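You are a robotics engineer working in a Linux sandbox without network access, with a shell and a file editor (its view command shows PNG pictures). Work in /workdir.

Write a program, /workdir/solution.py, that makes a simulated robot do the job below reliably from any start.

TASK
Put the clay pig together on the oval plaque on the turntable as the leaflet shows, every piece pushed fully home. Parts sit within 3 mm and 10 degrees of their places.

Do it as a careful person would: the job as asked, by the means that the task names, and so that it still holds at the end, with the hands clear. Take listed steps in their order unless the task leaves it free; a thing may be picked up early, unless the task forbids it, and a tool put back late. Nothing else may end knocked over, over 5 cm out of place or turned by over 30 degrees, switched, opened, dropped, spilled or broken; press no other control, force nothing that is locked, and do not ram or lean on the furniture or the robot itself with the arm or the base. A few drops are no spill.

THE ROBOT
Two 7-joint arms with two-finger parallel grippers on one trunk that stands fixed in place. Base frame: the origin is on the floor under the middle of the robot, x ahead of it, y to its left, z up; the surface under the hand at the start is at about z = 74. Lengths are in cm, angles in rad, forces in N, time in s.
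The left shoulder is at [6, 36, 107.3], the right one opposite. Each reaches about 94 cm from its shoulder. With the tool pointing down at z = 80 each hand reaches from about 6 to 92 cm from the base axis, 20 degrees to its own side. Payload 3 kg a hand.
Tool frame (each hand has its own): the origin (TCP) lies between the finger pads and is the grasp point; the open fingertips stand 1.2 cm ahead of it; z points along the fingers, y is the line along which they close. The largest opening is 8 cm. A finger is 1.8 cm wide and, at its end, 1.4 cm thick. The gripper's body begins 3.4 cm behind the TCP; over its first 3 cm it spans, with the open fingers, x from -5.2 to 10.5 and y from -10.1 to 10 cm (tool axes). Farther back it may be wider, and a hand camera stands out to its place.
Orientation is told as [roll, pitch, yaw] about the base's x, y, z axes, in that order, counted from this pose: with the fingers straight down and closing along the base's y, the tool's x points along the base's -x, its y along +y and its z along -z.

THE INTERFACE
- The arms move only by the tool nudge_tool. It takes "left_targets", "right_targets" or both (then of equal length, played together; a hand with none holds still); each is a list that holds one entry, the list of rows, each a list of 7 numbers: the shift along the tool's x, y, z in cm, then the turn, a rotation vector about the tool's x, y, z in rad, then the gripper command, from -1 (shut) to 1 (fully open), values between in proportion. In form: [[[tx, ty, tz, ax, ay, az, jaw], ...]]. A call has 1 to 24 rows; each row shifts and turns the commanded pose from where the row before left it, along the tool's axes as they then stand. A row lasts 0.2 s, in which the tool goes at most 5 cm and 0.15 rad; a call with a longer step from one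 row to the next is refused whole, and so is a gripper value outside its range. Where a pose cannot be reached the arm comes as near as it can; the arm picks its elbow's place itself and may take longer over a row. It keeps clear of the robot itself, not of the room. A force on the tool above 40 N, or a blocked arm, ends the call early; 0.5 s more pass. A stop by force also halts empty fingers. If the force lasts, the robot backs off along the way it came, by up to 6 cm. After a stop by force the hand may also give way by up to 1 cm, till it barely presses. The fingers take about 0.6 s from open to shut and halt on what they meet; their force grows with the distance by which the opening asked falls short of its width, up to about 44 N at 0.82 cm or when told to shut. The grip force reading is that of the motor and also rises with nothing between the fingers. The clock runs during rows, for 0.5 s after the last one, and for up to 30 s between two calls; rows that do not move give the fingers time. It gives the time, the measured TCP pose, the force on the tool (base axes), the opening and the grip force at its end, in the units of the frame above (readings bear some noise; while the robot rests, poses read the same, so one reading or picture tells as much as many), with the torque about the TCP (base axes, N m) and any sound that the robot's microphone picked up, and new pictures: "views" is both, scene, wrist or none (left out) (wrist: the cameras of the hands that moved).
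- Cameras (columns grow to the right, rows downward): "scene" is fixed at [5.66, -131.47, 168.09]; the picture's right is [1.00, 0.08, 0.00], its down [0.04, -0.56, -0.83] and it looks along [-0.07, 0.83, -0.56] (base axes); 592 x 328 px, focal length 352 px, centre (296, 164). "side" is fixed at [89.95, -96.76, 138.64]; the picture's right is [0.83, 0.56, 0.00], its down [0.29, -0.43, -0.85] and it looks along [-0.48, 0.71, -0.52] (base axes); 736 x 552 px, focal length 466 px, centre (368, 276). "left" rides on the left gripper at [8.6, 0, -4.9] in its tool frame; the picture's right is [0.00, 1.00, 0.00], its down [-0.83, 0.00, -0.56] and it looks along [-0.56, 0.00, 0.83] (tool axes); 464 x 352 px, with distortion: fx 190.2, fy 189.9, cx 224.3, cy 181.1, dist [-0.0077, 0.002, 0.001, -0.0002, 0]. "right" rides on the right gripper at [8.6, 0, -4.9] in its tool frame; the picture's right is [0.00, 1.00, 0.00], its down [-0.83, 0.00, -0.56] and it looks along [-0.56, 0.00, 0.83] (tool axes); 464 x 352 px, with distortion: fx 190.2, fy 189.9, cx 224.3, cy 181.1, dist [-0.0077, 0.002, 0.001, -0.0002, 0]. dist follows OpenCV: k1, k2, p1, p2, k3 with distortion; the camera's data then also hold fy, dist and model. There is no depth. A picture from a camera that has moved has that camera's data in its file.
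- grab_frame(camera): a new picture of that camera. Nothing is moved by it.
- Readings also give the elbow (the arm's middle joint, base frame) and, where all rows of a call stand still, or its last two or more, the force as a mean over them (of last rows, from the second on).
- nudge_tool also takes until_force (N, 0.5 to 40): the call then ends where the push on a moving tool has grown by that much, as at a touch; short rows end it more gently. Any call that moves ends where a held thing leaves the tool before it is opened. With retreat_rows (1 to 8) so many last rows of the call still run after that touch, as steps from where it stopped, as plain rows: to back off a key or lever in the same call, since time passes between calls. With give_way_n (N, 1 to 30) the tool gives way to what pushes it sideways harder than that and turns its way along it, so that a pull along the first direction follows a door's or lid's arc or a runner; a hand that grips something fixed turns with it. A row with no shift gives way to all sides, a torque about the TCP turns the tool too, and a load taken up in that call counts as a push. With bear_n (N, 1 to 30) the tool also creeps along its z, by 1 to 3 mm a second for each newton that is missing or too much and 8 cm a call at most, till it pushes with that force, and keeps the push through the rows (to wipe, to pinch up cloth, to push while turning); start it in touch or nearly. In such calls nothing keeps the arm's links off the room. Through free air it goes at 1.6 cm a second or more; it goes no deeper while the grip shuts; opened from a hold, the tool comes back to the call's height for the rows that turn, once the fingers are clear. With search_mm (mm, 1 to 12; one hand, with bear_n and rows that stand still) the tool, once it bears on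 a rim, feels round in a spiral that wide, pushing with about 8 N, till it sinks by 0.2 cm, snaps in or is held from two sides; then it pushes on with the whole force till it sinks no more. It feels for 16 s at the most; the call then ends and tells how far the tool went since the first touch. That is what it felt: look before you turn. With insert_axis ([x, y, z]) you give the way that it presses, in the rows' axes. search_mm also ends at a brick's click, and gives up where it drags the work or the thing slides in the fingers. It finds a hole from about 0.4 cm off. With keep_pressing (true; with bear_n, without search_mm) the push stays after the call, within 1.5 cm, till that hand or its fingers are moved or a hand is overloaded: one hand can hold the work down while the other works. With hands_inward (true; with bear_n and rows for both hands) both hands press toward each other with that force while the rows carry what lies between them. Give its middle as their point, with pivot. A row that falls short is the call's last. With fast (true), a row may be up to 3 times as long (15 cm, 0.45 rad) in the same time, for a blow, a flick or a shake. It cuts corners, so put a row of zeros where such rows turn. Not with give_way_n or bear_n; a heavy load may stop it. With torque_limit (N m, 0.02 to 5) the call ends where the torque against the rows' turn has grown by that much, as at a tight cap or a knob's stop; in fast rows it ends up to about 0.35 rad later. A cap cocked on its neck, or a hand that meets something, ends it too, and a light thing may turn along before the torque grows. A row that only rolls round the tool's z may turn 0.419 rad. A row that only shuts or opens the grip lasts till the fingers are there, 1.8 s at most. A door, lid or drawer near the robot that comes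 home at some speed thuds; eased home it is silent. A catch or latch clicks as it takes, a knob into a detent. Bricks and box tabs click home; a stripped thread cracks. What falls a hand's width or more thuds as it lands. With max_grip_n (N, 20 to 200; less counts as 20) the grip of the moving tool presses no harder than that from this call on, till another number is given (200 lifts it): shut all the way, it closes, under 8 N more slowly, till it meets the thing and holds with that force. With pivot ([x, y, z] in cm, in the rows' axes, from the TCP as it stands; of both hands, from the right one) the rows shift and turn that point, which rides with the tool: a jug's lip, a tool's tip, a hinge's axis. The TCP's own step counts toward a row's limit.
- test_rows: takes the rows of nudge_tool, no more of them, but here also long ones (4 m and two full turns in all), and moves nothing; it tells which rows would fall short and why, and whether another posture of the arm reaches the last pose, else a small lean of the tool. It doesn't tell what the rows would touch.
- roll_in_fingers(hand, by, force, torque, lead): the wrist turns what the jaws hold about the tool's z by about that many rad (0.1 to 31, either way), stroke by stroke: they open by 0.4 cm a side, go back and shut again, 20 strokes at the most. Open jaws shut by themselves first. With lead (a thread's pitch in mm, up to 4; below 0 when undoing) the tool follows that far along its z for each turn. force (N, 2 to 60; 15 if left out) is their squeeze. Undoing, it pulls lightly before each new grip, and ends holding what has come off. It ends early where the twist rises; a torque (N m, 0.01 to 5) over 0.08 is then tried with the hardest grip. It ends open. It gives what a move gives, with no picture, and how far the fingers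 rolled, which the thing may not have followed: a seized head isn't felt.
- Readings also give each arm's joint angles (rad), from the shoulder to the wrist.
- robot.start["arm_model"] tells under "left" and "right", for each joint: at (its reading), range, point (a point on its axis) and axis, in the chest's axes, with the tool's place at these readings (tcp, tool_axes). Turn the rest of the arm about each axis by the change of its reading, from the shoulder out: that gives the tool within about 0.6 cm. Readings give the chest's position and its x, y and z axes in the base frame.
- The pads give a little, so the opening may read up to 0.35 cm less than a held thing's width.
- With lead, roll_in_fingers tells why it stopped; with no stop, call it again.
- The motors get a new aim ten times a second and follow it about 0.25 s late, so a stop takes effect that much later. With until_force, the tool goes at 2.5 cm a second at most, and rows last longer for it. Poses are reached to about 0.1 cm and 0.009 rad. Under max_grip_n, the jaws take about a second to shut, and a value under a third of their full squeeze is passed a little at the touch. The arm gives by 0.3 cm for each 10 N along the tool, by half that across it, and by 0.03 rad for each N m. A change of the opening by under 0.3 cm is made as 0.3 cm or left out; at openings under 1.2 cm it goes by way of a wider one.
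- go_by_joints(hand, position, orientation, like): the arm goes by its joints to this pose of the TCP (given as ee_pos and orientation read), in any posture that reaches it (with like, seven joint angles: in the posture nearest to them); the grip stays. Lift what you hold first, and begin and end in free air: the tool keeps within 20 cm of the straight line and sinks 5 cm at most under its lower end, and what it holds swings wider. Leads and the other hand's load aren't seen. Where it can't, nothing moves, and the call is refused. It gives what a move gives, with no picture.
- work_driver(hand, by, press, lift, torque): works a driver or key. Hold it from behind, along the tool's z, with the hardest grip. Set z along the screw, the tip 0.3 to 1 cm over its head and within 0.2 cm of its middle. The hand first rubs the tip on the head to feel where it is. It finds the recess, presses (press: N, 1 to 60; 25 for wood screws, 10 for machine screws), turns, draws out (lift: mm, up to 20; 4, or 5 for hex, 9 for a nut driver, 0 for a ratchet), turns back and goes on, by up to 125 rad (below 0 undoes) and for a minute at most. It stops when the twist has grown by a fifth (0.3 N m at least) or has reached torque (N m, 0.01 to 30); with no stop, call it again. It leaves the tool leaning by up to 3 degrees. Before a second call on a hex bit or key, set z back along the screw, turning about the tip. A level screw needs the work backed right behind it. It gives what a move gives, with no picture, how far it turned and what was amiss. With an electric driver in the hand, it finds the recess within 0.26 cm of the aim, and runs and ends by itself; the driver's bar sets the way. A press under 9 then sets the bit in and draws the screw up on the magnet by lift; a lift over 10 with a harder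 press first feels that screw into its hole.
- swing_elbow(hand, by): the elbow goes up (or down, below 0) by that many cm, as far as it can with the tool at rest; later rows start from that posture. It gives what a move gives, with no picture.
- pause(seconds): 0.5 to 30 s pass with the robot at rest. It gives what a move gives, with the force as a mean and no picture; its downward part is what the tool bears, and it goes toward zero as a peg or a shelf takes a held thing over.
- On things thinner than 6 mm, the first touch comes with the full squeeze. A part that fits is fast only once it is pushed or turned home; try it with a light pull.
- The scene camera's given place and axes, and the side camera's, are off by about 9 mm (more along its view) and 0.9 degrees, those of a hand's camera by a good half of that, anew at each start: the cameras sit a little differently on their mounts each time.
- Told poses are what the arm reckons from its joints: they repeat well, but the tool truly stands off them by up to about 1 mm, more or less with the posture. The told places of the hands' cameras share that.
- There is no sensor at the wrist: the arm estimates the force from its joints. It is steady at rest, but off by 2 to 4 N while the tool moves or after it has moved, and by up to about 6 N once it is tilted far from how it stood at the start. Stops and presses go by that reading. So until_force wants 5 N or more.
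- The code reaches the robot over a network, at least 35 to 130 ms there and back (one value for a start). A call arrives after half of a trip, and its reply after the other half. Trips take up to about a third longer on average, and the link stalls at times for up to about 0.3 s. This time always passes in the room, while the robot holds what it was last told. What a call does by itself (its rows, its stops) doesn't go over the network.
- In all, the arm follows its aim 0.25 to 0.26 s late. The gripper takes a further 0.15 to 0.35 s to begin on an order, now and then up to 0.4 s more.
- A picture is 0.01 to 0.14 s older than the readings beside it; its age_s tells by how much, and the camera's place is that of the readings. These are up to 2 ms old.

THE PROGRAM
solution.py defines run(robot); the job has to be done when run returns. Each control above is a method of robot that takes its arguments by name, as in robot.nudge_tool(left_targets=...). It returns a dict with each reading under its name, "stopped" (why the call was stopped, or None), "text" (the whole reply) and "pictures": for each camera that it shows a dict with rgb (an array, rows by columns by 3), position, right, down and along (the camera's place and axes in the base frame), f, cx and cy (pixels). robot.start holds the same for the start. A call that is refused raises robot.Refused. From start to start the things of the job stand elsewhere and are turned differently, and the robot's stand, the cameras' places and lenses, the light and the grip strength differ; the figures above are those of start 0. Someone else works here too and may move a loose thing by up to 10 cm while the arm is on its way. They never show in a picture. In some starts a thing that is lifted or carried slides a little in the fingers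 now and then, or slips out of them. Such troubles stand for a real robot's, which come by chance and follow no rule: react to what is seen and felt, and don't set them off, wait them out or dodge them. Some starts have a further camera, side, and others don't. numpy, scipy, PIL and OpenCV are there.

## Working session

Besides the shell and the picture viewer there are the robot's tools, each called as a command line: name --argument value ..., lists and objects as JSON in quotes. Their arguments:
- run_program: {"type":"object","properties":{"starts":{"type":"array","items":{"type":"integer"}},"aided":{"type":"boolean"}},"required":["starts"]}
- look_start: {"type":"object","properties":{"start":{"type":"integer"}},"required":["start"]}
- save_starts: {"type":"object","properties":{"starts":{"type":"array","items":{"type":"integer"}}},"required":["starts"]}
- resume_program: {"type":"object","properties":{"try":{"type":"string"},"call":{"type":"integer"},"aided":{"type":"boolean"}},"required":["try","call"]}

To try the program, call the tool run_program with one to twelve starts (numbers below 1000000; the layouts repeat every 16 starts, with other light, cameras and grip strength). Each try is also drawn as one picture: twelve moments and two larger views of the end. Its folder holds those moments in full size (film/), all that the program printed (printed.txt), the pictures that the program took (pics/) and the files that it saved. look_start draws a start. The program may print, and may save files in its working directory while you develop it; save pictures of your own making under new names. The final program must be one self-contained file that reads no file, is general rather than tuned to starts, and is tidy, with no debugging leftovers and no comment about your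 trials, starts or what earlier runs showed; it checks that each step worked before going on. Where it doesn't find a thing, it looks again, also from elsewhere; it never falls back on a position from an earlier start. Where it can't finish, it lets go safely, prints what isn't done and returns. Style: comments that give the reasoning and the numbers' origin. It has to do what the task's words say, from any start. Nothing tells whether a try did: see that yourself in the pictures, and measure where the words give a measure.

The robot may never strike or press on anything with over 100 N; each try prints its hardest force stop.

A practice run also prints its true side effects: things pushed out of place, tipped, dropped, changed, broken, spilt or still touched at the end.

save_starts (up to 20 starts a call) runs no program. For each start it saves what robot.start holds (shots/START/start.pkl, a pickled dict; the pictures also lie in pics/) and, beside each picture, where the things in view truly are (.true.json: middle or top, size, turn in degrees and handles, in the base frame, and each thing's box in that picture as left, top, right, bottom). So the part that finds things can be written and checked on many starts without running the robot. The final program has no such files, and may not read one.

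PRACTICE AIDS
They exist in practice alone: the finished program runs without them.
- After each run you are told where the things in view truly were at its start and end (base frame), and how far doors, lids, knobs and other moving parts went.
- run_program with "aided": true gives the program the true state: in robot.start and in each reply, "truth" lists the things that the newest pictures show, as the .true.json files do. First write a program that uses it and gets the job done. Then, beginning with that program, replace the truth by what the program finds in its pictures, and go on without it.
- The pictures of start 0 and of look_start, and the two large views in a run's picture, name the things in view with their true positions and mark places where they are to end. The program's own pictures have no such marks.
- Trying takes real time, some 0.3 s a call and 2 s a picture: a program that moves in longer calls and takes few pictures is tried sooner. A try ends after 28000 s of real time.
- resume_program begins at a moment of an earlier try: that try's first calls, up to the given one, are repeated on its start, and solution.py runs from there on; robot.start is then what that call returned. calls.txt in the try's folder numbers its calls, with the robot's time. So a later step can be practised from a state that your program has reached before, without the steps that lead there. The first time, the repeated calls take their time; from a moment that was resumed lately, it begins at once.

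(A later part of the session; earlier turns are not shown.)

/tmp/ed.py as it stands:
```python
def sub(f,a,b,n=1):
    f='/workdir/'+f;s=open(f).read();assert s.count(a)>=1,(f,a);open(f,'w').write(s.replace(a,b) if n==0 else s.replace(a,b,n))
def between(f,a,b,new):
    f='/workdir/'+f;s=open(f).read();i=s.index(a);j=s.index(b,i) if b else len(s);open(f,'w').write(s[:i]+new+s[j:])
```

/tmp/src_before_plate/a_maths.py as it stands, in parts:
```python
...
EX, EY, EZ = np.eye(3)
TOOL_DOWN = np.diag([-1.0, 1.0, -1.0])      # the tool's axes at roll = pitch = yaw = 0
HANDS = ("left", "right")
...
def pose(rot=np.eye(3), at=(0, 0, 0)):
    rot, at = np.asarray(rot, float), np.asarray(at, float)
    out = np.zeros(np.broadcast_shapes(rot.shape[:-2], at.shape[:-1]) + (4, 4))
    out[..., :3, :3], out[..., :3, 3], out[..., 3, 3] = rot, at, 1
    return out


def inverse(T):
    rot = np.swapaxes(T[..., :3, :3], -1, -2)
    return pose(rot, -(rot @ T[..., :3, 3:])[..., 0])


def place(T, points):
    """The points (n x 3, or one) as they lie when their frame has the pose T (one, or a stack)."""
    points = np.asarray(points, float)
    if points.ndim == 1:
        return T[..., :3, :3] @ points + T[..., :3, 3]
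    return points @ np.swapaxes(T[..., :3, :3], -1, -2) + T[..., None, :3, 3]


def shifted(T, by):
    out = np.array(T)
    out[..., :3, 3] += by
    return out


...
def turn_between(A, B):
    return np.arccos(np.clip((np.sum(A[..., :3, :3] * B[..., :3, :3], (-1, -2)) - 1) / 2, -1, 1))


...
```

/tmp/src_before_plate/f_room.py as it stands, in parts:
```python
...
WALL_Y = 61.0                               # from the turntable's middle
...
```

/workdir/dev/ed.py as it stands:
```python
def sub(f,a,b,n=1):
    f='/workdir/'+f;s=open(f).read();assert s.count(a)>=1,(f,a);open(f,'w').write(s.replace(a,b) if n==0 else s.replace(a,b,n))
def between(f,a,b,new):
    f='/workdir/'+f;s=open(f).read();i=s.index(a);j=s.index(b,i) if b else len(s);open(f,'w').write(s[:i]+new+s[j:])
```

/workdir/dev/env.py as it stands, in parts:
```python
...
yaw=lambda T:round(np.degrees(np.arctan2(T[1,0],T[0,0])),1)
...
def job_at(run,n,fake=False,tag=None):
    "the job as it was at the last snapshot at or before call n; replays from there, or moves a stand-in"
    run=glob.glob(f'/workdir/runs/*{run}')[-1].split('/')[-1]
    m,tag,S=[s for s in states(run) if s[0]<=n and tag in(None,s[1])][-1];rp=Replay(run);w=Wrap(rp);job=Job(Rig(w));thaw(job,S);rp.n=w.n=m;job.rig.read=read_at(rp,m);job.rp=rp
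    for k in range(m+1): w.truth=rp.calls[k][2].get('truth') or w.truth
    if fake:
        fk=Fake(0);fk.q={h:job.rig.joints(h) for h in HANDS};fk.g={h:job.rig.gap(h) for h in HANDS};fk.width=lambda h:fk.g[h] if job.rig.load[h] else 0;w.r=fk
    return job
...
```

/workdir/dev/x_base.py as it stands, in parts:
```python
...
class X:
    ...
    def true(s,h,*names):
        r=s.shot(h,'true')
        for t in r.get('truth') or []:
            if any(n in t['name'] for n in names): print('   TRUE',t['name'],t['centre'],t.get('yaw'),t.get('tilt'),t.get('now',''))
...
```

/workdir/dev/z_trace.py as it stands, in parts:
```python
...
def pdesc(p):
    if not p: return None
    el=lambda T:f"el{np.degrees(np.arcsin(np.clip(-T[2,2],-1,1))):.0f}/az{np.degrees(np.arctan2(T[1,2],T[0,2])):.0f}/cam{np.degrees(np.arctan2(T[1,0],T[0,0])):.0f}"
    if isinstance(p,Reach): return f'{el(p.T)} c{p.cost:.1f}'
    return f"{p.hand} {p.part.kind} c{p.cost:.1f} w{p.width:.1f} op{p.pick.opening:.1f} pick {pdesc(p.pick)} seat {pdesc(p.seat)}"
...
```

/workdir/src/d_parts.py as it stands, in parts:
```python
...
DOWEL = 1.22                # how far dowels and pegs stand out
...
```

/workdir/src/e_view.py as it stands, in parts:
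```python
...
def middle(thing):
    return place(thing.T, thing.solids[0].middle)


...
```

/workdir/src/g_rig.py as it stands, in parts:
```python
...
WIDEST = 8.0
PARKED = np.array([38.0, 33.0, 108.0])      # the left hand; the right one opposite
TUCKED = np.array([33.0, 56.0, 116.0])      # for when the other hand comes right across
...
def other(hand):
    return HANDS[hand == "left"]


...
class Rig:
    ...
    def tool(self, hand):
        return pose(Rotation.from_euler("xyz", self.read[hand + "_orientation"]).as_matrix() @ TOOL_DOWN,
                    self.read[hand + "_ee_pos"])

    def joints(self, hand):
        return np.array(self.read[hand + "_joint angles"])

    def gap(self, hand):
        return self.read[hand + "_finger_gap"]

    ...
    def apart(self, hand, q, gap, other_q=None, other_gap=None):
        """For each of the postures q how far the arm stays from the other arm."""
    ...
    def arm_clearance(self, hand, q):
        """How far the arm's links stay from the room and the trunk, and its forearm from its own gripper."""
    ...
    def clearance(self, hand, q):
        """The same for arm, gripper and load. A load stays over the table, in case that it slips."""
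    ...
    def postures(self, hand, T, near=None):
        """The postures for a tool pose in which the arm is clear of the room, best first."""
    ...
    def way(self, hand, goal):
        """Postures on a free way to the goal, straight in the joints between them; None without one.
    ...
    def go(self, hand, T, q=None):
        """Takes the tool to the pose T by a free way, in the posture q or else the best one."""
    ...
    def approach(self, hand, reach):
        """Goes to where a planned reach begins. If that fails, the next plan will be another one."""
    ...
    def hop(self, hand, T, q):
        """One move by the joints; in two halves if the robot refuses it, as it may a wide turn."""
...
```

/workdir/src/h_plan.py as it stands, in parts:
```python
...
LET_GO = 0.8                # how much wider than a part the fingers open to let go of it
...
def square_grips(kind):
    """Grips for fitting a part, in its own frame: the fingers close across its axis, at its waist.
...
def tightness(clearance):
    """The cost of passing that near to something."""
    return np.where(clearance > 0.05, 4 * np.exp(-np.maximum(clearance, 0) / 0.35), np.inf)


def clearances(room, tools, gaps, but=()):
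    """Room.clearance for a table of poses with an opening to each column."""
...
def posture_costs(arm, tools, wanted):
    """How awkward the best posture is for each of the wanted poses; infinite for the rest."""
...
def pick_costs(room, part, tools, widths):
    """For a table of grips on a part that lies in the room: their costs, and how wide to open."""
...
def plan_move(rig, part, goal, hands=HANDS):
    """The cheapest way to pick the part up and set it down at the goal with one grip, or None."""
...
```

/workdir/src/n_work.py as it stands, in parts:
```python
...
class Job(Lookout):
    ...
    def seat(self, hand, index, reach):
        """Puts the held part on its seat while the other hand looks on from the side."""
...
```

```bash
cd /workdir && ls runs | tail -10; ./lg 024_start48 540 620 | cut -c1-220 | head -70
```

```text
023_start8
023_start9
024_start48
024_start54
024_start58
024_start59
024_start60
024_start61
024_start62
024_start63
 Nr-80? lay Nr72?
snout@547: insp Nr-78? Nr65? Nr10 mo:r10.6 Nr-69? @561 se:c1.9 Nr-68? x118* Nr-70?***** v7/0 way_0.5s_None way_0.5s_None <Step 11: there is no free way>
ear@592: PROV way_0.4s_None way_0.4s_None <Step 11: there is no free way> @592 PROV way_0.4s_None way_0.6s_None <Step 11: there is no free way> @592 PROV way_0.5s_None way_0.4s_None <Step 11: there is no free way> @592 P
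FINAL body [-1 -1 0] 0d | apple [-1 0 1] 0d | trotter [-1 1 0] 0d | trotter [1 0 0] 0d | arm [2 -2 1] 8d | arm [-2 -1 0] 8d | collar [-1 -1 0] 0d | tail [0 1 0] 5d | head [-1 1 0] 0d | snout [1 -2 1] 9d <END 10 1115.3 80
```

```bash
cd /workdir && export OPENBLAS_NUM_THREADS=1 && ./lg 024_start48 545 593 -v | cut -c1-200 | head -120; cat > /tmp/t1.py <<'E'
exec(open('/workdir/dev/env.py').read())
job=job_at('024_start48',592,True)
rig=job.rig
for h in HANDS:
    q=rig.joints(h);print(h,q,rig.tool(h)[:3,3],rig.tool(h)[:3,2],rig.gap(h))
    print(' clr',rig.clearance(h,q[None]),'room',rig.room.clearance(rig.tool(h)[None],rig.gap(h)),'arm',rig.arm_clearance(h,q[None]),'apart',rig.apart(h,q[None],rig.gap(h)))
    print([ (t.round(2)) for t in rig.trail[h][-4:]])
print(job.room.centre,job.room.turntable.T[:3,3])
E
python3 /tmp/t1.py
```

```text
#545 994.0 r nudge 6r [2.28 0 4.47] j0.0 {'until_force': 8} -> [64.26, -30.35, 78.46] F[-0.8, 2.5, -1.7] M[-0.07, -0.18, 0.26] g2.1/39.0
#546 996.1 r nudge 1r [0 0 0] j2.9 -> [64.28, -30.34, 78.37] F[-0.88, 2.59, -1.6] M[-0.12, -0.3, 0.13] g2.92/0.0
#547 997.5 r nudge 4r [-2.28 0 -4.47] j2.9 -> [64.23, -30.35, 83.39] F[-2.2, 2.6, -1.3] M[0.03, -0.29, 0.04] g2.92/0.1
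== step 9 snout call 547 t 998
-- inspect ['snout']
#548 998.9 r go_by -> [62.43, -29.82, 85.03] F[1.4, 2.0, 0.4] M[-0.03, 0.11, -0.04] g2.92/0.0
#550 1000.1 r go_by -> [64.87, -23.91, 83.77] F[0.2, 0.9, -1.8] M[-0.03, -0.1, 0.1] g2.92/0.1
refit snout 0.68 138 v2 0.3s
nostrils r -77.7 +-2.8 0.00
nostrils r 65.2 +-2.9 0.00
refit snout 0.70 138 v2 0.1s
refit snout 0.50 163 v2 0.1s
tokens False
#552 1002.8 r go_by -> [63.96, -24.45, 82.79] F[0.0, 0.6, 0.2] M[-0.03, -0.1, 0.03] g2.92/0.1
#553 1005.0 r go_by -> [61.08, -24.75, 84.98] F[0.8, 2.9, 0.9] M[-0.23, 0.1, -0.07] g2.92/0.1
nostrils r 10.4 +-2.1 1.17
tokens True
refit snout 0.57 221 v3 0.4s
confirm snout [64.08 -30.03 77.83] [-0.88 0.47 0] [err snout [-10 6 0.1] 174d x107]
plan_move 6.2s right snout c10.6 w2.2 op3.9 pick el75/az-18/cam-29 c0.6 seat el24/az-85/cam11 c1.9
#555 1012.6 r nudge 1r [0 0 0] j3.9 -> [61.09, -24.77, 84.99] F[1.34, 2.26, 1.37] M[-0.23, 0.13, 0.02] g3.8/0.0
#556 1015.7 r go_by -> [63.04, -29.51, 84.02] F[-0.3, 2.0, 2.0] M[-0.19, -0.06, -0.04] g3.8/0.1
refit snout 0.67 52 v1 0.1s
confirm snout [64.07 -30.03 77.83] [-0.89 0.46 -0] [err snout [-10.1 5.9 0.1] 173d x107]
#558 1018.7 r nudge 6r [-1.42 0.26 5.31] j3.9 {'until_force': 8} -> [63.03, -29.48, 78.49] F[1.5, 1.8, 1.9] M[-0.12, 0.19, 0.04] g3.8/0.0
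#559 1019.8 r nudge 1r [0 0 0] j0.0 -> [63.01, -29.48, 78.49] F[1.35, 1.71, 2.01] M[-0.12, 0.18, 0.04] g2.12/38.3
#560 1021.3 r nudge 4r [1.42 -0.26 -5.31] j0.0 -> [63.02, -29.56, 84.05] F[-1.4, -0.4, 1.4] M[0.21, -0.13, 0.18] g2.12/38.5
refit snout 0.71 78 v1 0.0s
nostrils r -68.6 +-2.4 0.00
refit snout 0.73 78 v1 0.0s
refit snout 0.50 95 v1 0.0s
tokens False
load [1.69 0 1.14] [-0.97 0 -0.26] [err snout [-9.9 5.3 0.7] 174d x107]
== step 9 snout call 561 t 1021
plan_seat 0.0s el24/az-85/cam12 c1.9
#562 1022.9 l go_by -> [32.97, 46.91, 116.04] F[0.9, 0.2, 0.0] M[0.0, -0.11, -0.03] g7.03/0.1
#563 1026.4 r go_by -> [50.99, -10.84, 107.03] F[-1.1, 2.2, 1.8] M[-0.23, -0.11, 0.11] g2.12/39.1
#564 1028.4 r go_by -> [59.02, 1.18, 93.03] F[0.6, -0.3, 2.2] M[0.0, -0.02, 0.06] g2.12/38.9
#565 1036.4 l go_by -> [52.65, 25.47, 119.04] F[0.9, 1.1, 1.1] M[-0.29, -0.07, 0.0] g7.03/0.1
#566 1039.2 l go_by -> [52.44, -10.39, 108.29] F[1.1, 1.9, 1.3] M[-0.17, 0.1, 0.13] g7.03/0.1
refit snout 0.70 127 v2 0.1s
refit snout 0.70 126 v2 0.2s
nostrils r -68.5 +-2.4 0.00
refit snout 0.71 127 v2 0.1s
refit snout 0.43 126 v2 0.1s
tokens False
load [1.71 -0.03 1.16] [-0.96 0.01 -0.26] [err snout [-10.2 -0.1 -0.5] 138d x179]
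OFF [-2 -0.2 31.1] [-1 -1 -0] 1.4s n2 x118 [err head [-0.4 -0.4 0] 0d x0] TRUE [-2.1 -0.1 31.9] -1d
#570 1041.9 r nudge 3r [1.37 0.06 0.59] j0.0 {'until_force': 8} -> [60.35, 0.87, 92.52] F[0.1, 0.7, 1.9] M[-0.09, 0.04, 0.17] g2.12/39.2
refit snout 0.59 105 v2 0.1s
refit snout 0.60 105 v2 0.5s
nostrils r -70.5 +-2.4 0.00
refit snout 0.63 105 v2 0.1s
refit snout 0.36 119 v2 0.1s
tokens False
load [1.71 -0.03 1.16] [-0.96 0.01 -0.26] [err snout [-10.5 0.4 0.7] 140d x179]
OFF [-0.5 0 16.3] [0 -0 -0] 1.5s n2 x120 [err head [-0.5 -0.8 0] 0d x0] TRUE [0.4 -0.9 16.6] 0d
#573 1044.4 r nudge 2r [0.82 -0.01 0.23] j0.0 {'until_force': 8} -> [61.08, 0.8, 92.27] F[-0.4, -0.1, 0.4] M[-0.09, -0.01, 0.17] g2.12/39.3
refit snout 0.54 50 v2 0.1s
refit snout 0.57 50 v2 0.4s
refit snout 0.60 51 v2 0.1s
refit snout 0.39 63 v2 0.1s
tokens False
load [1.71 -0.04 1.16] [-0.96 0.01 -0.26] [err snout [-10.2 -0.3 0.2] 140d x179]
OFF [-0.5 0.2 8.3] [0 -1 -0] 1.4s n2 x121 [err head [-0.8 -0.8 0] 0d x0] TRUE [-0.4 -0.4 9.3] 0d
#576 1046.6 r nudge 1r [0.44 -0.01 0.11] j0.0 {'until_force': 8} -> [61.51, 0.79, 92.07] F[1.1, -0.4, 2.7] M[-0.03, -0.03, 0.1] g2.12/39.3
refit snout 0.50 37 v2 0.1s
refit snout 0.60 38 v2 0.7s
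refit snout 0.58 38 v2 0.1s
refit snout 0.41 47 v2 0.1s
tokens False
load [1.71 -0.04 1.16] [-0.96 0.01 -0.26] [err snout [-10.9 -0.4 0.2] 140d x179]
OFF [-0.4 -0 3.1] [0 -1 -0] 1.9s n2 x122 [err head [-0.1 -0.7 0] 0d x0] TRUE [-0.5 -0.3 3] 0d
#579 1049.4 r nudge 1r [0.36 -0 0.1] j0.0 {'until_force': 8} -> [61.84, 0.77, 92.01] F[-1.1, -0.4, 2.1] M[-0.08, -0.09, 0.16] g2.12/39.1
refit snout 0.54 34 v2 0.1s
refit snout 0.60 35 v2 0.7s
refit snout 0.59 35 v2 0.1s
refit snout 0.41 44 v2 0.1s
tokens False
load [1.7 -0.04 1.16] [-0.96 0.01 -0.26] [err snout [-10.7 0.4 0.6] 140d x179]
OFF [-0.5 0.2 0.6] [0 -0 -0] 1.9s n2 x122 [err head [-0.5 -1.1 0] 0d x0] TRUE [0.9 -0.5 0.7] 0d
#582 1052.1 r nudge 1r [0.12 -0 0.03] j0.0 {'until_force': 8} -> [61.93, 0.84, 92.0] F[-1.2, -0.5, 4.2] M[-0.11, 0.02, -0.07] g2.12/38.8
refit snout 0.52 34 v2 0.1s
refit snout 0.58 35 v2 0.7s
refit snout 0.58 34 v2 0.1s
refit snout 0.41 45 v2 0.1s
tokens False
load [1.7 -0.04 1.15] [-0.96 0.01 -0.26] [err snout [-10.8 0.2 0.5] 140d x179]
OFF [-0.7 0.2 0.4] [0 1 0] 1.8s n2 x122 [err head [-0.9 -1 -0] 1d x1] TRUE [0.8 -0.1 0.9] -1d
#585 1054.7 r nudge 1r [0.1 -0 0.03] j0.0 {'until_force': 8} -> [62.08, 0.84, 91.94] F[-0.4, -0.3, 3.6] M[-0.12, 0.03, 0.07] g2.12/39.6
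#586 1056.3 r nudge 1r [0 0 0] j3.7 -> [62.07, 0.84, 91.94] F[1.03, -0.21, 2.33] M[-0.12, 0.1, 0.05] g3.72/0.1
#587 1057.5 r nudge 3r [-3.09 0.02 -0.9] j3.7 -> [59.0, 0.9, 93.0] F[1.6, -0.9, 1.2] M[-0.02, 0.01, -0.07] g3.72/0.0
#590 1060.5 l go_by -> [52.56, 25.43, 118.99] F[0.4, -1.5, -0.1] M[0.1, -0.31, 0.09] g7.03/0.0
#591 1063.2 l go_by -> [32.9, 46.88, 116.11] F[0.8, -1.4, 0.4] M[0.16, 0.03, 0.02] g7.03/0.0
#592 1064.4 l go_by -> [37.96, 32.99, 107.97] F[-0.1, 0.3, 0.9] M[0.07, 0.07, -0.03] g7.03/0.1
votes snout [7 0] v2
way 0.5s None
way 0.5s None
Step 11: there is no free way
== step 10 ear call 592 t 1064
-- prove [9]
way 0.4s None
way 0.4s None
Step 11: there is no free way
== step 10 ear call 592 t 1064
-- prove [9]
way 0.4s None
way 0.6s None
Step 11: there is no free way
== step 10 ear call 592 t 1064
-- prove [9]
way 0.5s None
way 0.4s None
Step 11: there is no free way
== step 10 ear call 592 t 1064
-- prove [9]
way 0.5s None
way 0.5s None
Step 11: there is no free way
== step 10 ear call 592 t 1064
left [-0.01 -0.74  0.1   2.71  0.07  1.17  0.04] [ 37.96  32.99 107.97] [-0.    0.01 -1.  ] 7.03
 clr [1.84] room [2.] arm [4.01] apart [1.84]
[array([ 0.07, -0.74,  0.02,  2.72,  0.01,  1.16,  0.08]), array([-0.14, -0.89, -0.17,  2.58, -0.14,  1.44, -0.23]), array([ 0.46,  0.48,  0.44,  1.38, -0.23,  1.5 , -3.27]), array([-0.14, -0.89, -0.17,  2.58, -0.14,  1.44, -0.23])]
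right [ 0.9   1.02 -0.07  1.03 -0.76  1.94 -2.63] [59.07  0.84 93.01] [ 0.1  -0.91 -0.4 ] 3.72
 clr [1.84] room [2.] arm [7.46] apart [1.84]
[array([ 0.05,  0.55,  0.13,  1.91,  0.06,  0.82, -2.49]), array([-0.35,  0.44,  0.51,  2.44, -0.01, -0.14, -0.45]), array([ 0.12,  0.4 , -0.03,  2.28, -0.41,  0.23, -2.16]), array([ 0.91,  0.35, -0.09,  1.77, -0.78,  1.88, -2.59])]
[65.14 -0.08] [64.66  0.25 80.87]
```

View /workdir/runs/024_start48/film/11.png

```text
The path /workdir/runs/024_start48/film/11.png does not exist. Please provide a valid path.
```

```bash
cd /workdir && export OPENBLAS_NUM_THREADS=1 && ls runs/024_start48 runs/024_start48/film; cat > /tmp/t1.py <<'E'
exec(open('/workdir/dev/env.py').read())
job=job_at('024_start48',592,True)
rig=job.rig
h='right';arm=rig.arms[h]
goal=rig.postures(h,pose(TOOL_DOWN,PARKED*[1,-1,1]))[0];print(goal)
def prof(a,b):
    q=np.linspace(a,b,15);t=arm.tool(q)
    print(' room',rig.room.clearance(t,rig.gap(h)).round(1),'\n arm ',rig.arm_clearance(h,q).round(1),'\n apart',rig.apart(h,q,rig.gap(h)).round(1))
s=rig.joints(h)
prof(s,goal);prof(s,rig.trail[h][-1]);prof(rig.trail[h][-1],goal)
print(rig.way(h,goal))
E
python3 /tmp/t1.py
```

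```text
runs/024_start48:
calls.txt
film
film.png
log.txt
pics
printed.txt
solution.py
states.pkl
tape.pkl

runs/024_start48/film:
00_0s.png
01_36s.png
02_88s.png
03_131s.png
04_187s.png
05_265s.png
06_338s.png
07_469s.png
08_654s.png
09_865s.png
10_972s.png
11_1115s.png
[ 0.07 -0.74  0.02  2.71  0.01  1.17  0.08]
 room [2.  1.6 0.6 0.6 2.  2.  2.  2.  2.  2.  2.  2.  2.  2.  2. ] 
 arm  [7.5 6.5 5.4 5.7 5.3 3.6 3.9 4.2 4.5 4.9 5.2 5.5 5.8 6.1 3.9] 
 apart [ 1.8  0.6  4.   7.6 11.4 14.7 19.1 22.8 23.7 23.1 25.2 27.3 34.3 35.9 37.5]
 room [2. 2. 2. 2. 2. 2. 2. 2. 2. 2. 2. 2. 2. 2. 2.] 
 arm  [7.5 7.5 7.5 7.5 7.5 7.5 7.5 7.5 7.5 7.5 7.6 7.6 7.6 7.6 7.6] 
 apart [ 1.8  1.6  0.6 -0.7  0.   0.7  1.5  2.3  3.1  4.1  4.3  3.6  2.8  3.8  4.9]
 room [2. 2. 2. 2. 2. 2. 2. 2. 2. 2. 2. 2. 2. 2. 2.] 
 arm  [7.6 7.3 6.5 6.  4.9 3.8 4.1 4.4 4.7 5.  5.3 5.6 5.9 6.  3.9] 
 apart [ 4.9  8.3 11.8 15.4 18.6 20.9 23.2 25.4 26.8 24.8 22.3 27.  33.8 36.1 37.5]
None
```

```bash
cd /workdir && export OPENBLAS_NUM_THREADS=1 && cp -r src bak/src_024b && cat > /tmp/e.py <<'E'
exec(open('/workdir/dev/ed.py').read())
between('src/g_rig.py','    def approach(self, hand, reach):','    def hop(self','''    def approach(self, hand, reach):
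        """Goes to where a planned reach begins. If that fails, the next plan will be another one."""
        self.park(other(hand))
        if self.apart(hand, reach.run, reach.opening).min() < 6:
            self.park(other(hand), TUCKED)
        try:
            self.go(hand, reach.entry, reach.q)
        except NoWay:
            self.shunned[hand].append(reach.q)
            raise

    def park(self, hand, spot=PARKED, other_first=True):
        """Takes the hand up and back to its own side, out of the other one's way."""
        at, (x, y, z) = spot * [1, self.arms[hand].side, 1], self.tool(hand)[:3, 3]
        at[1] = min(at[1], self.room.centre[1] + WALL_Y - 14)       # the palm is 21 cm long
        if x < at[0] + 1 and y / at[1] > 0.97 and z > at[2] - 1 and turn_between(self.tool(hand), TOOL_DOWN) < 0.1:
            return
        T = pose(TOOL_DOWN, at)
        if spot is PARKED and self.apart(hand, self.postures(hand, T)[:1], WIDEST).min(initial=99) < 6:
            return self.park(hand, TUCKED, other_first)
        try:
            self.go(hand, T)
        except NoWay:
            if not other_first:
                raise
            self.park(other(hand), TUCKED, False)
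            self.go(hand, T)

''')
E
python3 /tmp/e.py; cat >> /tmp/t1.py <<'E'
rig.park('right');print(rig.tool('right')[:3,3],rig.tool('left')[:3,3])
E
python3 /tmp/t1.py | tail -8;  ./lg 024_start63 500 700 | cut -c1-500
```

```text
 arm  [7.6 7.3 6.5 6.  4.9 3.8 4.1 4.4 4.7 5.  5.3 5.6 5.9 6.  3.9] 
 apart [ 4.9  8.3 11.8 15.4 18.6 20.9 23.2 25.4 26.8 24.8 22.3 27.  33.8 36.1 37.5]
None
#593    1.8 l go_by  -> [33.01, 46.93, 116.01] F[0, 0, 0] M[0, 0, 0] g7.03/0 
#594    3.3 r go_by  -> [59.08, 0.87, 108.01] F[0, 0, 0] M[0, 0, 0] g3.72/0 
#595    7.9 r go_by  -> [54.68, -20.6, 113.7] F[0, 0, 0] M[0, 0, 0] g3.72/0 
#596   12.5 r go_by  -> [38.01, -32.99, 108.01] F[0, 0, 0] M[0, 0, 0] g3.72/0 
[ 38.01 -32.99 108.01] [ 33.01  46.93 116.01]Traceback (most recent call last):
  File "/workdir/./lg", line 20, in <module>
    out+=f" {m[3]}{r(m[1])}{r(m[2])}"+(f"T{r(t[1])}" if t else '') if mid else (' '+(m[4] if m[3]=='n2' else 'n1'))*first+'*';first=0
                                                                                                                    ^^^^^
NameError: name 'first' is not defined. Did you mean: 'list'?
```

View /workdir/runs/024_start63/film.png

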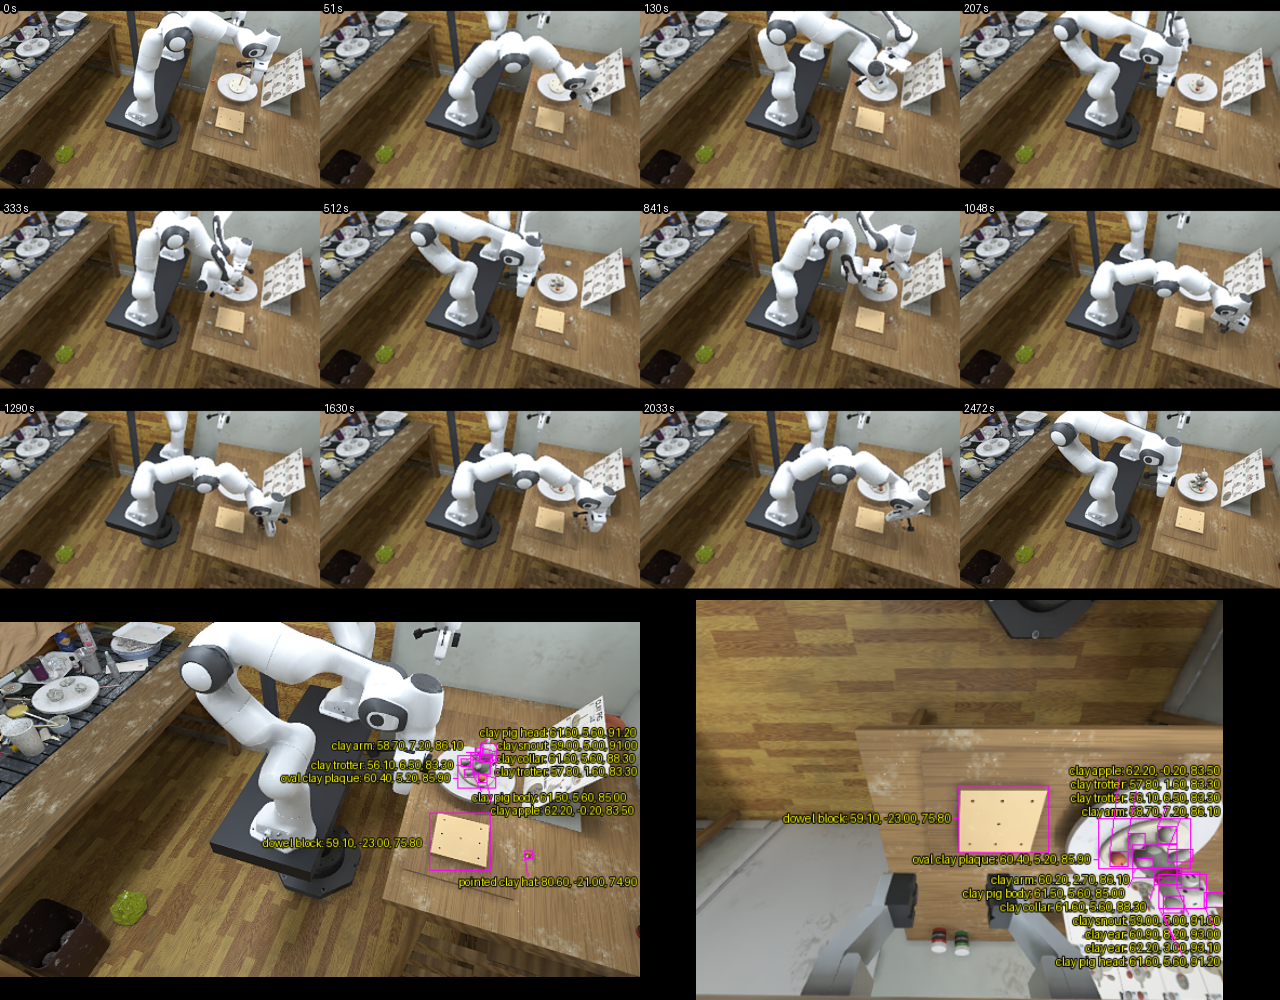

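```bash
cd /workdir && export OPENBLAS_NUM_THREADS=1 && sed -i "s/^n=0;out='';/n=0;first=1;out='';/" lg && ./lg 024_start63 500 720 | cut -c1-500; cat > /tmp/t2.py <<'E'
exec(open('/workdir/dev/env.py').read())
job=job_at('024_start63',640,True,'advance')
rig=job.rig;room=job.room
part=room.loose[0];print(part.kind,middle(part),part.T[:3,2]);goal=job.goal(12);print(goal.round(2))
for t in room.built[-4:]: print(t.kind,t.T[:3,3],t.T[:3,2],yaw(t.T))
grips,widths,grip_cost=square_grips(part.kind)
picks,seats=part.T@grips,goal@grips
sc=clearances(room,seats,widths+LET_GO,[part]);seat_cost=tightness(sc)
pick_cost,op=pick_costs(room,part,picks,widths)
leans=np.tile(np.repeat(np.arange(-172.5,181,7.5),7),2)
for s in range(len(grips)):
    a,b=np.isfinite(pick_cost[s]).sum(),np.isfinite(seat_cost[s]).sum()
    if a and b:
        pp=[np.isfinite(posture_costs(rig.arms[h],picks[s:s+1],np.isfinite(pick_cost[s:s+1]))).sum() for h in HANDS]
        ss=[np.isfinite(posture_costs(rig.arms[h],seats[s:s+1],np.isfinite(seat_cost[s:s+1]))).sum() for h in HANDS]
        print(s,leans[s],s%7,a,b,sc[s].max().round(2),pp,ss,np.flatnonzero(np.isfinite(seat_cost[s]))*10)
print('pick leans',np.unique(leans[np.isfinite(pick_cost).any(1)]));print('seat leans',np.unique(leans[np.isfinite(seat_cost).any(1)]))
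E
python3 /tmp/t2.py
```

```text
 Nr1 x38* Nr-1* Nr0* Nr1* Nr-1* v53/0 ok [0 -2 1] 9d
ear@522: PROV Nl0 Nl0 @530 insp insp mo:r10.2 mo:r9.7 @547 se:c2.7 x113********** v25/0 ok [2 0 0] 7d
ear@587: mo:r10.5 @596 se:c3.7 x42***** v71/0 ok [-3 0 0] 8d
hat@621: insp mo:- make mo:- mo:- mo:- mo:- mo:- mo:- mo:- mo:- mo:- mo:- mo:- mo:- sh:r2.2 lay @641 insp mo:- make mo:- mo:- mo:- mo:- mo:- mo:- mo:- mo:- mo:- mo:- mo:- mo:- sh:r2.2 lay @659 insp mo:- make mo:- mo:- mo:- mo:- mo:- mo:- mo:- mo:- mo:- mo:- mo:- mo:- sh:r2.2 lay @675 insp mo:- make mo:- mo:- mo:- mo:- mo:- mo:- mo:- mo:- mo:- mo:- mo:- mo:- sh:r2.2 lay @695 insp mo:- make mo:- mo:- mo:- mo:- mo:- mo:- mo:- mo:- mo:- mo:- mo:- mo:- sh:r2.2 layF @712 insp mo:- make mo:- mo:- mo:- 
hat [ 70.98 -20.63  75.72] [ 0.95  0.13 -0.28]
[[ 0.26  0.97  0.   61.47]
 [-0.97  0.26  0.    5.66]
 [-0.   -0.    1.   93.58]
 [ 0.    0.    0.    1.  ]]
head [61.47  5.66 88.9 ] [0. 0. 1.] -75.2
snout [59.21  4.89 91.  ] [-0.92 -0.32  0.23] 109.0
ear [61.98  3.74 92.65] [ 0.21 -0.8   0.56] 104.6
ear [60.96  7.59 92.65] [-0.21  0.8   0.56] 104.9
pick leans [-127.5 -120.  -112.5 -105.   -97.5  -90.   -82.5  -75.   -67.5  -60.   -52.5   75.    82.5   90.    97.5  105.   112.5  120.   127.5  135.   142.5]
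seat leans [-82.5 -75.  -67.5 -60.  -52.5 -45.  -37.5 -30.  -22.5 -15.   -7.5   0.    7.5  15.   22.5  30.   37.5  45.   52.5  60.   67.5  75.   82.5]
```

```bash
cd /workdir && export OPENBLAS_NUM_THREADS=1 && for r in 54 58 59 60 61 62; do ./lg 024_start$r | grep -a '^hat' | cut -c1-200; grep -a 'plan_move.*hat' runs/024_start$r/log.txt | tail -1;  grep -a 'confirm hat' runs/024_start$r/log.txt | tail -1; done; cat >> /tmp/t2.py <<'E'
for s in range(len(grips)):
    if -90<=leans[s]<=-45 and (s>=len(grips)//2 or s%7>2):
        pc=clearances(room,picks[s:s+1],widths+.7,[part])[0]
        print(s,leans[s],s%7,s>=len(grips)//2,'pick',pc.max().round(2),np.isfinite(pick_cost[s]).sum(),'seat',sc[s].max().round(2),np.isfinite(seat_cost[s]).sum())
E
python3 /tmp/t2.py | tail -78 | awk '{print}' | column -c 200
```

```text
hat@587: insp mo:r4.7 @604 se:c0.5 x43**** v188/0 ok [0 0 0] 0d
   plan_move 9.8s right hat c4.7 w1.8 op3.4 pick el90/az-52/cam153 c0.1 seat el90/az101/cam-76 c0.4
   confirm hat [ 77.92 -37.23  77.32] [-0.  0.  1.] [err hat [-0.8  0.7  0.7] 0d]
hat@595: insp mo:r4.7 @610 se:c0.6 x42**** v179/1 ok [0 0 0] 0d
   plan_move 8.1s right hat c4.7 w1.8 op3.4 pick el90/az142/cam172 c0.1 seat el90/az-162/cam-86 c0.4
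   confirm hat [ 76.1  -21.54  77.32] [ 0. -0.  1.] [err hat [-0.  -0.4  0.7] 0d]
hat@697: insp mo:r5.1 @709 se:c0.5 x106***** v229/0 ok [0 0 0] 0d
   plan_move 9.8s right hat c5.1 w1.8 op3.4 pick el90/az-176/cam-98 c0.3 seat el90/az-83/cam-67 c0.5
   confirm hat [ 42.04 -16.91  77.32] [0. 0. 1.] [err hat [ 0.4 -0.1  0.7] 0d]
hat@651: insp mo:r4.7 @664 se:c0.4 x107**F*F***F*F****F*F***** v220/0 ok [0 0 0] 0d
   plan_move 11.0s right hat c4.7 w1.8 op3.4 pick el90/az-76/cam-168 c0.1 seat el90/az-30/cam-93 c0.4
   confirm hat [ 50.64 -36.78  77.32] [0. 0. 1.] [err hat [-0.6  0.2  0.7] 0d]
hat@612: insp mo:- make mo:- mo:- mo:- mo:- mo:- mo:- mo:- mo:r11.5 sh:r2.2 lay @636 insp mo:r11.6 @648 se:c1.3 x115***** v236/1 ok [0 0 0] 0d
   plan_move 6.3s right hat c11.6 w1.8 op3.4 pick el29/az95/cam95 c0.8 seat el45/az134/cam-46 c1.3
   confirm hat [ 51.71 -42.2   77.52] [ 0.09 -0.96 -0.28] [err hat [-2.3 -0.7  0.2] 40d]
hat@619: insp mo:- make mo:- mo:- mo:- mo:- mo:- mo:- mo:- mo:- mo:l13.5 sh:r2.2 lay @636 insp mo:l13.4 mo:- mo:- mo:- mo:- mo:- mo:- mo:- mo:- mo:- mo:- mo:- mo:- sh:r2.2 lay @653 insp mo:- make mo:-
   plan_move 6.0s right hat c11.9 w1.8 op3.4 pick el29/az119/cam121 c0.7 seat el45/az140/cam-40 c1.4
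   confirm hat [ 67.78 -32.22  77.52] [ 0.48 -0.83 -0.28] [err hat [1.6 0.2 0.2] 25d]bash: column: command not found
```

```bash
cd /workdir && export OPENBLAS_NUM_THREADS=1 && ./lg 024_start62 | grep -a '^hat' | cut -c1-900;  python3 /tmp/t2.py | tail -78 | awk '$6>-0.25 && $9>-0.25'; grep -a 'hat' runs/024_start63/printed.txt | head -5 | cut -c1-300; python3 - <<'E'
import json,glob
for s in range(16):
    fs=glob.glob(f'/workdir/shots/{s}/pics/*.true.json');seen={}
    for f in fs:
        d=json.load(open(f));d=d if isinstance(d,list) else d.get('things',d)
        for t in d:
            if 'hat' in t['name']: seen=t
    print(s,seen.get('centre'),seen.get('tilt'))
E
```

```text
hat@619: insp mo:- make mo:- mo:- mo:- mo:- mo:- mo:- mo:- mo:- mo:l13.5 sh:r2.2 lay @636 insp mo:l13.4 mo:- mo:- mo:- mo:- mo:- mo:- mo:- mo:- mo:- mo:- mo:- mo:- sh:r2.2 lay @653 insp mo:- make mo:- mo:- mo:r12.2 sh:r2.2 lay @671 insp mo:r12.2 @682 se:- lay @687 insp mo:- make mo:- mo:- mo:- mo:- mo:- mo:- mo:- mo:r11.9 sh:r2.8 lay @704 insp mo:r11.9 @716 se:c1.5 x119***** v160/0 ok [0 -1 0] 0d
80 -90.0 3 False pick 0.1 1 seat -0.15 0
81 -90.0 4 False pick 0.26 1 seat -0.15 0
82 -90.0 5 False pick 0.23 1 seat -0.03 0
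83 -90.0 6 False pick 0.52 1 seat -0.01 0
87 -82.5 3 False pick -0.03 0 seat -0.01 0
88 -82.5 4 False pick 0.21 1 seat -0.14 0
89 -82.5 5 False pick 0.07 1 seat -0.09 0
90 -82.5 6 False pick 0.49 1 seat -0.04 0
94 -75.0 3 False pick -0.13 0 seat -0.0 0
95 -75.0 4 False pick 0.18 1 seat -0.18 0
96 -75.0 5 False pick -0.07 0 seat 0.07 4
101 -67.5 3 False pick -0.12 0 seat 0.01 0
102 -67.5 4 False pick 0.16 1 seat -0.18 0
103 -67.5 5 False pick -0.1 0 seat 0.13 20
104 -67.5 6 False pick 0.45 1 seat -0.2 0
108 -60.0 3 False pick -0.1 0 seat 0.02 0
109 -60.0 4 False pick 0.15 1 seat -0.15 0
110 -60.0 5 False pick -0.01 0 seat 0.14 26
111 -60.0 6 False pick 0.45 1 seat -0.19 0
115 -52.5 3 False pick -0.12 0 seat 0.04 0
116 -52.5 4 False pick 0.16 1 seat -0.17 0
117 -52.5 5 False pick -0.18 0 seat 0.13 26
118 -52.5 6 False pick 0.45 1 seat -0.19 0
122 -45.0 3 False pick -0.06 0 seat 0.06 4
123 -45.0 4 False pick -0.24 0 seat -0.15 0
124 -45.0 5 False pick -0.16 0 seat 0.16 30
125 -45.0 6 False pick -0.04 0 seat -0.16 0
413 -90.0 0 True pick -0.2 0 seat -0.01 0
414 -90.0 1 True pick 0.06 1 seat -0.09 0
415 -90.0 2 True pick 0.23 1 seat -0.02 0
416 -90.0 3 True pick -0.03 0 seat -0.06 0
417 -90.0 4 True pick 0.14 1 seat -0.01 0
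418 -90.0 5 True pick 0.1 1 seat -0.02 0
419 -90.0 6 True pick 0.39 1 seat -0.03 0
421 -82.5 1 True pick -0.03 0 seat -0.03 0
422 -82.5 2 True pick 0.14 1 seat -0.05 0
423 -82.5 3 True pick -0.15 0 seat -0.02 0
424 -82.5 4 True pick 0.09 1 seat -0.0 0
425 -82.5 5 True pick -0.05 0 seat 0.06 3
426 -82.5 6 True pick 0.36 1 seat -0.04 0
428 -75.0 1 True pick -0.1 0 seat 0.01 0
429 -75.0 2 True pick 0.05 1 seat 0.02 0
431 -75.0 4 True pick 0.06 1 seat -0.01 0
432 -75.0 5 True pick -0.2 0 seat 0.38 25
433 -75.0 6 True pick 0.34 1 seat -0.06 0
435 -67.5 1 True pick -0.06 0 seat 0.09 12
436 -67.5 2 True pick -0.01 0 seat 0.13 18
438 -67.5 4 True pick 0.03 0 seat -0.0 0
439 -67.5 5 True pick -0.23 0 seat 0.45 30
440 -67.5 6 True pick 0.33 1 seat -0.06 0
441 -60.0 0 True pick -0.07 0 seat 0.06 1
442 -60.0 1 True pick -0.01 0 seat 0.09 16
443 -60.0 2 True pick -0.06 0 seat 0.12 22
444 -60.0 3 True pick -0.11 0 seat 0.26 30
445 -60.0 4 True pick 0.03 0 seat 0.02 0
446 -60.0 5 True pick -0.13 0 seat 0.46 31
447 -60.0 6 True pick 0.32 1 seat -0.01 0
448 -52.5 0 True pick -0.16 0 seat 0.06 1
449 -52.5 1 True pick -0.01 0 seat 0.1 21
450 -52.5 2 True pick -0.1 0 seat 0.15 26
451 -52.5 3 True pick -0.06 0 seat 0.23 30
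452 -52.5 4 True pick 0.03 0 seat 0.06 1
453 -52.5 5 True pick -0.11 0 seat 0.42 34
454 -52.5 6 True pick 0.33 1 seat 0.04 0
455 -45.0 0 True pick -0.05 0 seat 0.08 4
456 -45.0 1 True pick -0.11 0 seat 0.12 21
457 -45.0 2 True pick -0.03 0 seat 0.16 26
458 -45.0 3 True pick -0.03 0 seat 0.26 30
460 -45.0 5 True pick -0.12 0 seat 0.48 34
461 -45.0 6 True pick -0.09 0 seat 0.08 9
0 [52.6, -29.5, 76.9] 0
1 [66.3, -27.9, 76.9] 0
2 [70.2, -44.8, 76.9] 0
3 [47.7, -25.9, 76.9] 0
4 [79.7, -17.5, 76.9] 0
5 [60.3, -50.1, 76.9] 0
6 [77.9, -37.3, 76.9] 0
7 [58.8, -13.4, 76.9] 0
8 [70.3, -27.3, 76.9] 0
9 [69.4, -39.2, 76.9] 0
10 [76.1, -21.5, 76.9] 0
11 [42.0, -16.9, 76.9] 0
12 [50.7, -36.8, 76.9] 0
13 [41.9, -39.0, 75.8] 106
14 [52.2, -19.0, 75.8] 106
15 [70.7, -20.7, 75.8] 106
```

```bash
cd /workdir && export OPENBLAS_NUM_THREADS=1 && cat > /tmp/e.py <<'E'
exec(open('/workdir/dev/ed.py').read())
between('src/h_plan.py','    if size.stroke == DOWEL:        # 4.5 mm','    widths = np.hypot','''    # Farther out it holds less well, but the fingers clear the pig better; over the hat, they clear the ears.
    outs = [0, 0.45, 0.85][:1 + (size.stroke == DOWEL) + (kind == "hat")]
    tools = np.concatenate([shifted(tools, out * EZ) for out in outs])
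    cost = np.concatenate([cost + 4.4 * out for out in outs])
''')
E
python3 /tmp/e.py; cat > /tmp/t2.py <<'E'
exec(open('/workdir/dev/env.py').read())
for run,ns in (('024_start63',(621,641,659,675,712,800,1100)),('024_start62',(619,636,653,671)),('024_start61',(612,636))):
  for n in ns:
    job=job_at(run,n+1,True,'advance')
    rig=job.rig;room=job.room
    if not room.loose: continue
    part=room.loose[0];goal=job.goal(12);c=time.process_time()
    p=plan_move(rig,part,goal)
    print(run,n,middle(part),pdesc(p),f'{time.process_time()-c:.0f}s',end=' ')
    if p:
        g=inverse(p.pick.T)@part.T;print('axis',g[:3,2],'waist at',place(g,0.6*EZ),'clr',room.clearance(p.pick.T[None],p.pick.opening,[part]),room.clearance(p.seat.T[None],p.seat.opening,[part]))
    else: print()
E
python3 /tmp/t2.py
```

```text
024_start63 621 [ 70.98 -20.63  75.72] right hat c15.0 w1.8 op3.4 pick el59/az-172/cam-172 c1.0 seat el15/az115/cam-65 c1.9 9s axis [-0.97 -0.   -0.26] waist at [ 0.3  -0.    1.04] clr [0.23] [0.08]
024_start63 641 [ 80.78 -20.91  74.82] None 9s 
024_start63 659 [ 80.63 -20.75  74.82] right hat c21.9 w1.8 op3.4 pick el81/az-110/cam71 c2.9 seat el-7/az-5/cam175 c6.5 8s axis [0.99 0.   0.13] waist at [-1.36  0.    0.71] clr [0.16] [0.1]
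024_start63 675 [ 80.62 -20.75  74.82] right hat c21.9 w1.8 op3.4 pick el81/az-110/cam70 c2.9 seat el-7/az-5/cam175 c6.5 8s axis [0.99 0.   0.13] waist at [-1.36  0.    0.71] clr [0.16] [0.1]
024_start63 712 [ 80.81 -20.92  74.82] None 7s 
024_start63 800 [ 80.82 -20.97  74.82] None 7s 
024_start62 619 [ 51.9  -19.08  75.72] left hat c13.8 w1.8 op3.4 pick el36/az13/cam13 c1.7 seat el37/az-120/cam60 c1.0 7s axis [-0.79  0.   -0.61] waist at [0.15 0.   1.34] clr [0.22] [0.18]
024_start62 636 [ 61.35 -25.99  77.52] left hat c13.0 w1.8 op3.4 pick el29/az12/cam12 c1.9 seat el45/az-90/cam90 c1.5 7s axis [-0.71 -0.   -0.71] waist at [-0.2  -0.    1.14] clr [0.33] [0.07]
024_start62 653 [ 61.71 -29.73  77.52] right hat c13.7 w1.8 op3.4 pick el44/az-108/cam-108 c0.8 seat el30/az130/cam-50 c1.1 7s axis [-0.87  0.   -0.5 ] waist at [0.22 0.   1.25] clr [0.19] [0.12]
024_start62 671 [ 63.52 -32.09  77.52] right hat c12.2 w1.8 op3.4 pick el29/az72/cam72 c1.1 seat el45/az140/cam-40 c1.4 7s axis [-0.71  0.   -0.71] waist at [-0.2  -0.    1.14] clr [0.32] [0.07]
024_start61 612 [ 41.58 -39.07  75.72] right hat c17.9 w1.8 op3.4 pick el59/az8/cam-172 c3.9 seat el15/az104/cam103 c1.9 7s axis [ 0.97  0.   -0.26] waist at [-0.3   0.    1.04] clr [0.23] [0.08]
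024_start61 636 [ 51.56 -42.16  77.52] right hat c11.6 w1.8 op3.4 pick el29/az97/cam97 c0.7 seat el45/az134/cam-46 c1.3 8s axis [-0.71 -0.   -0.71] waist at [-0.2   0.    1.14] clr [0.32] [0.08]
```

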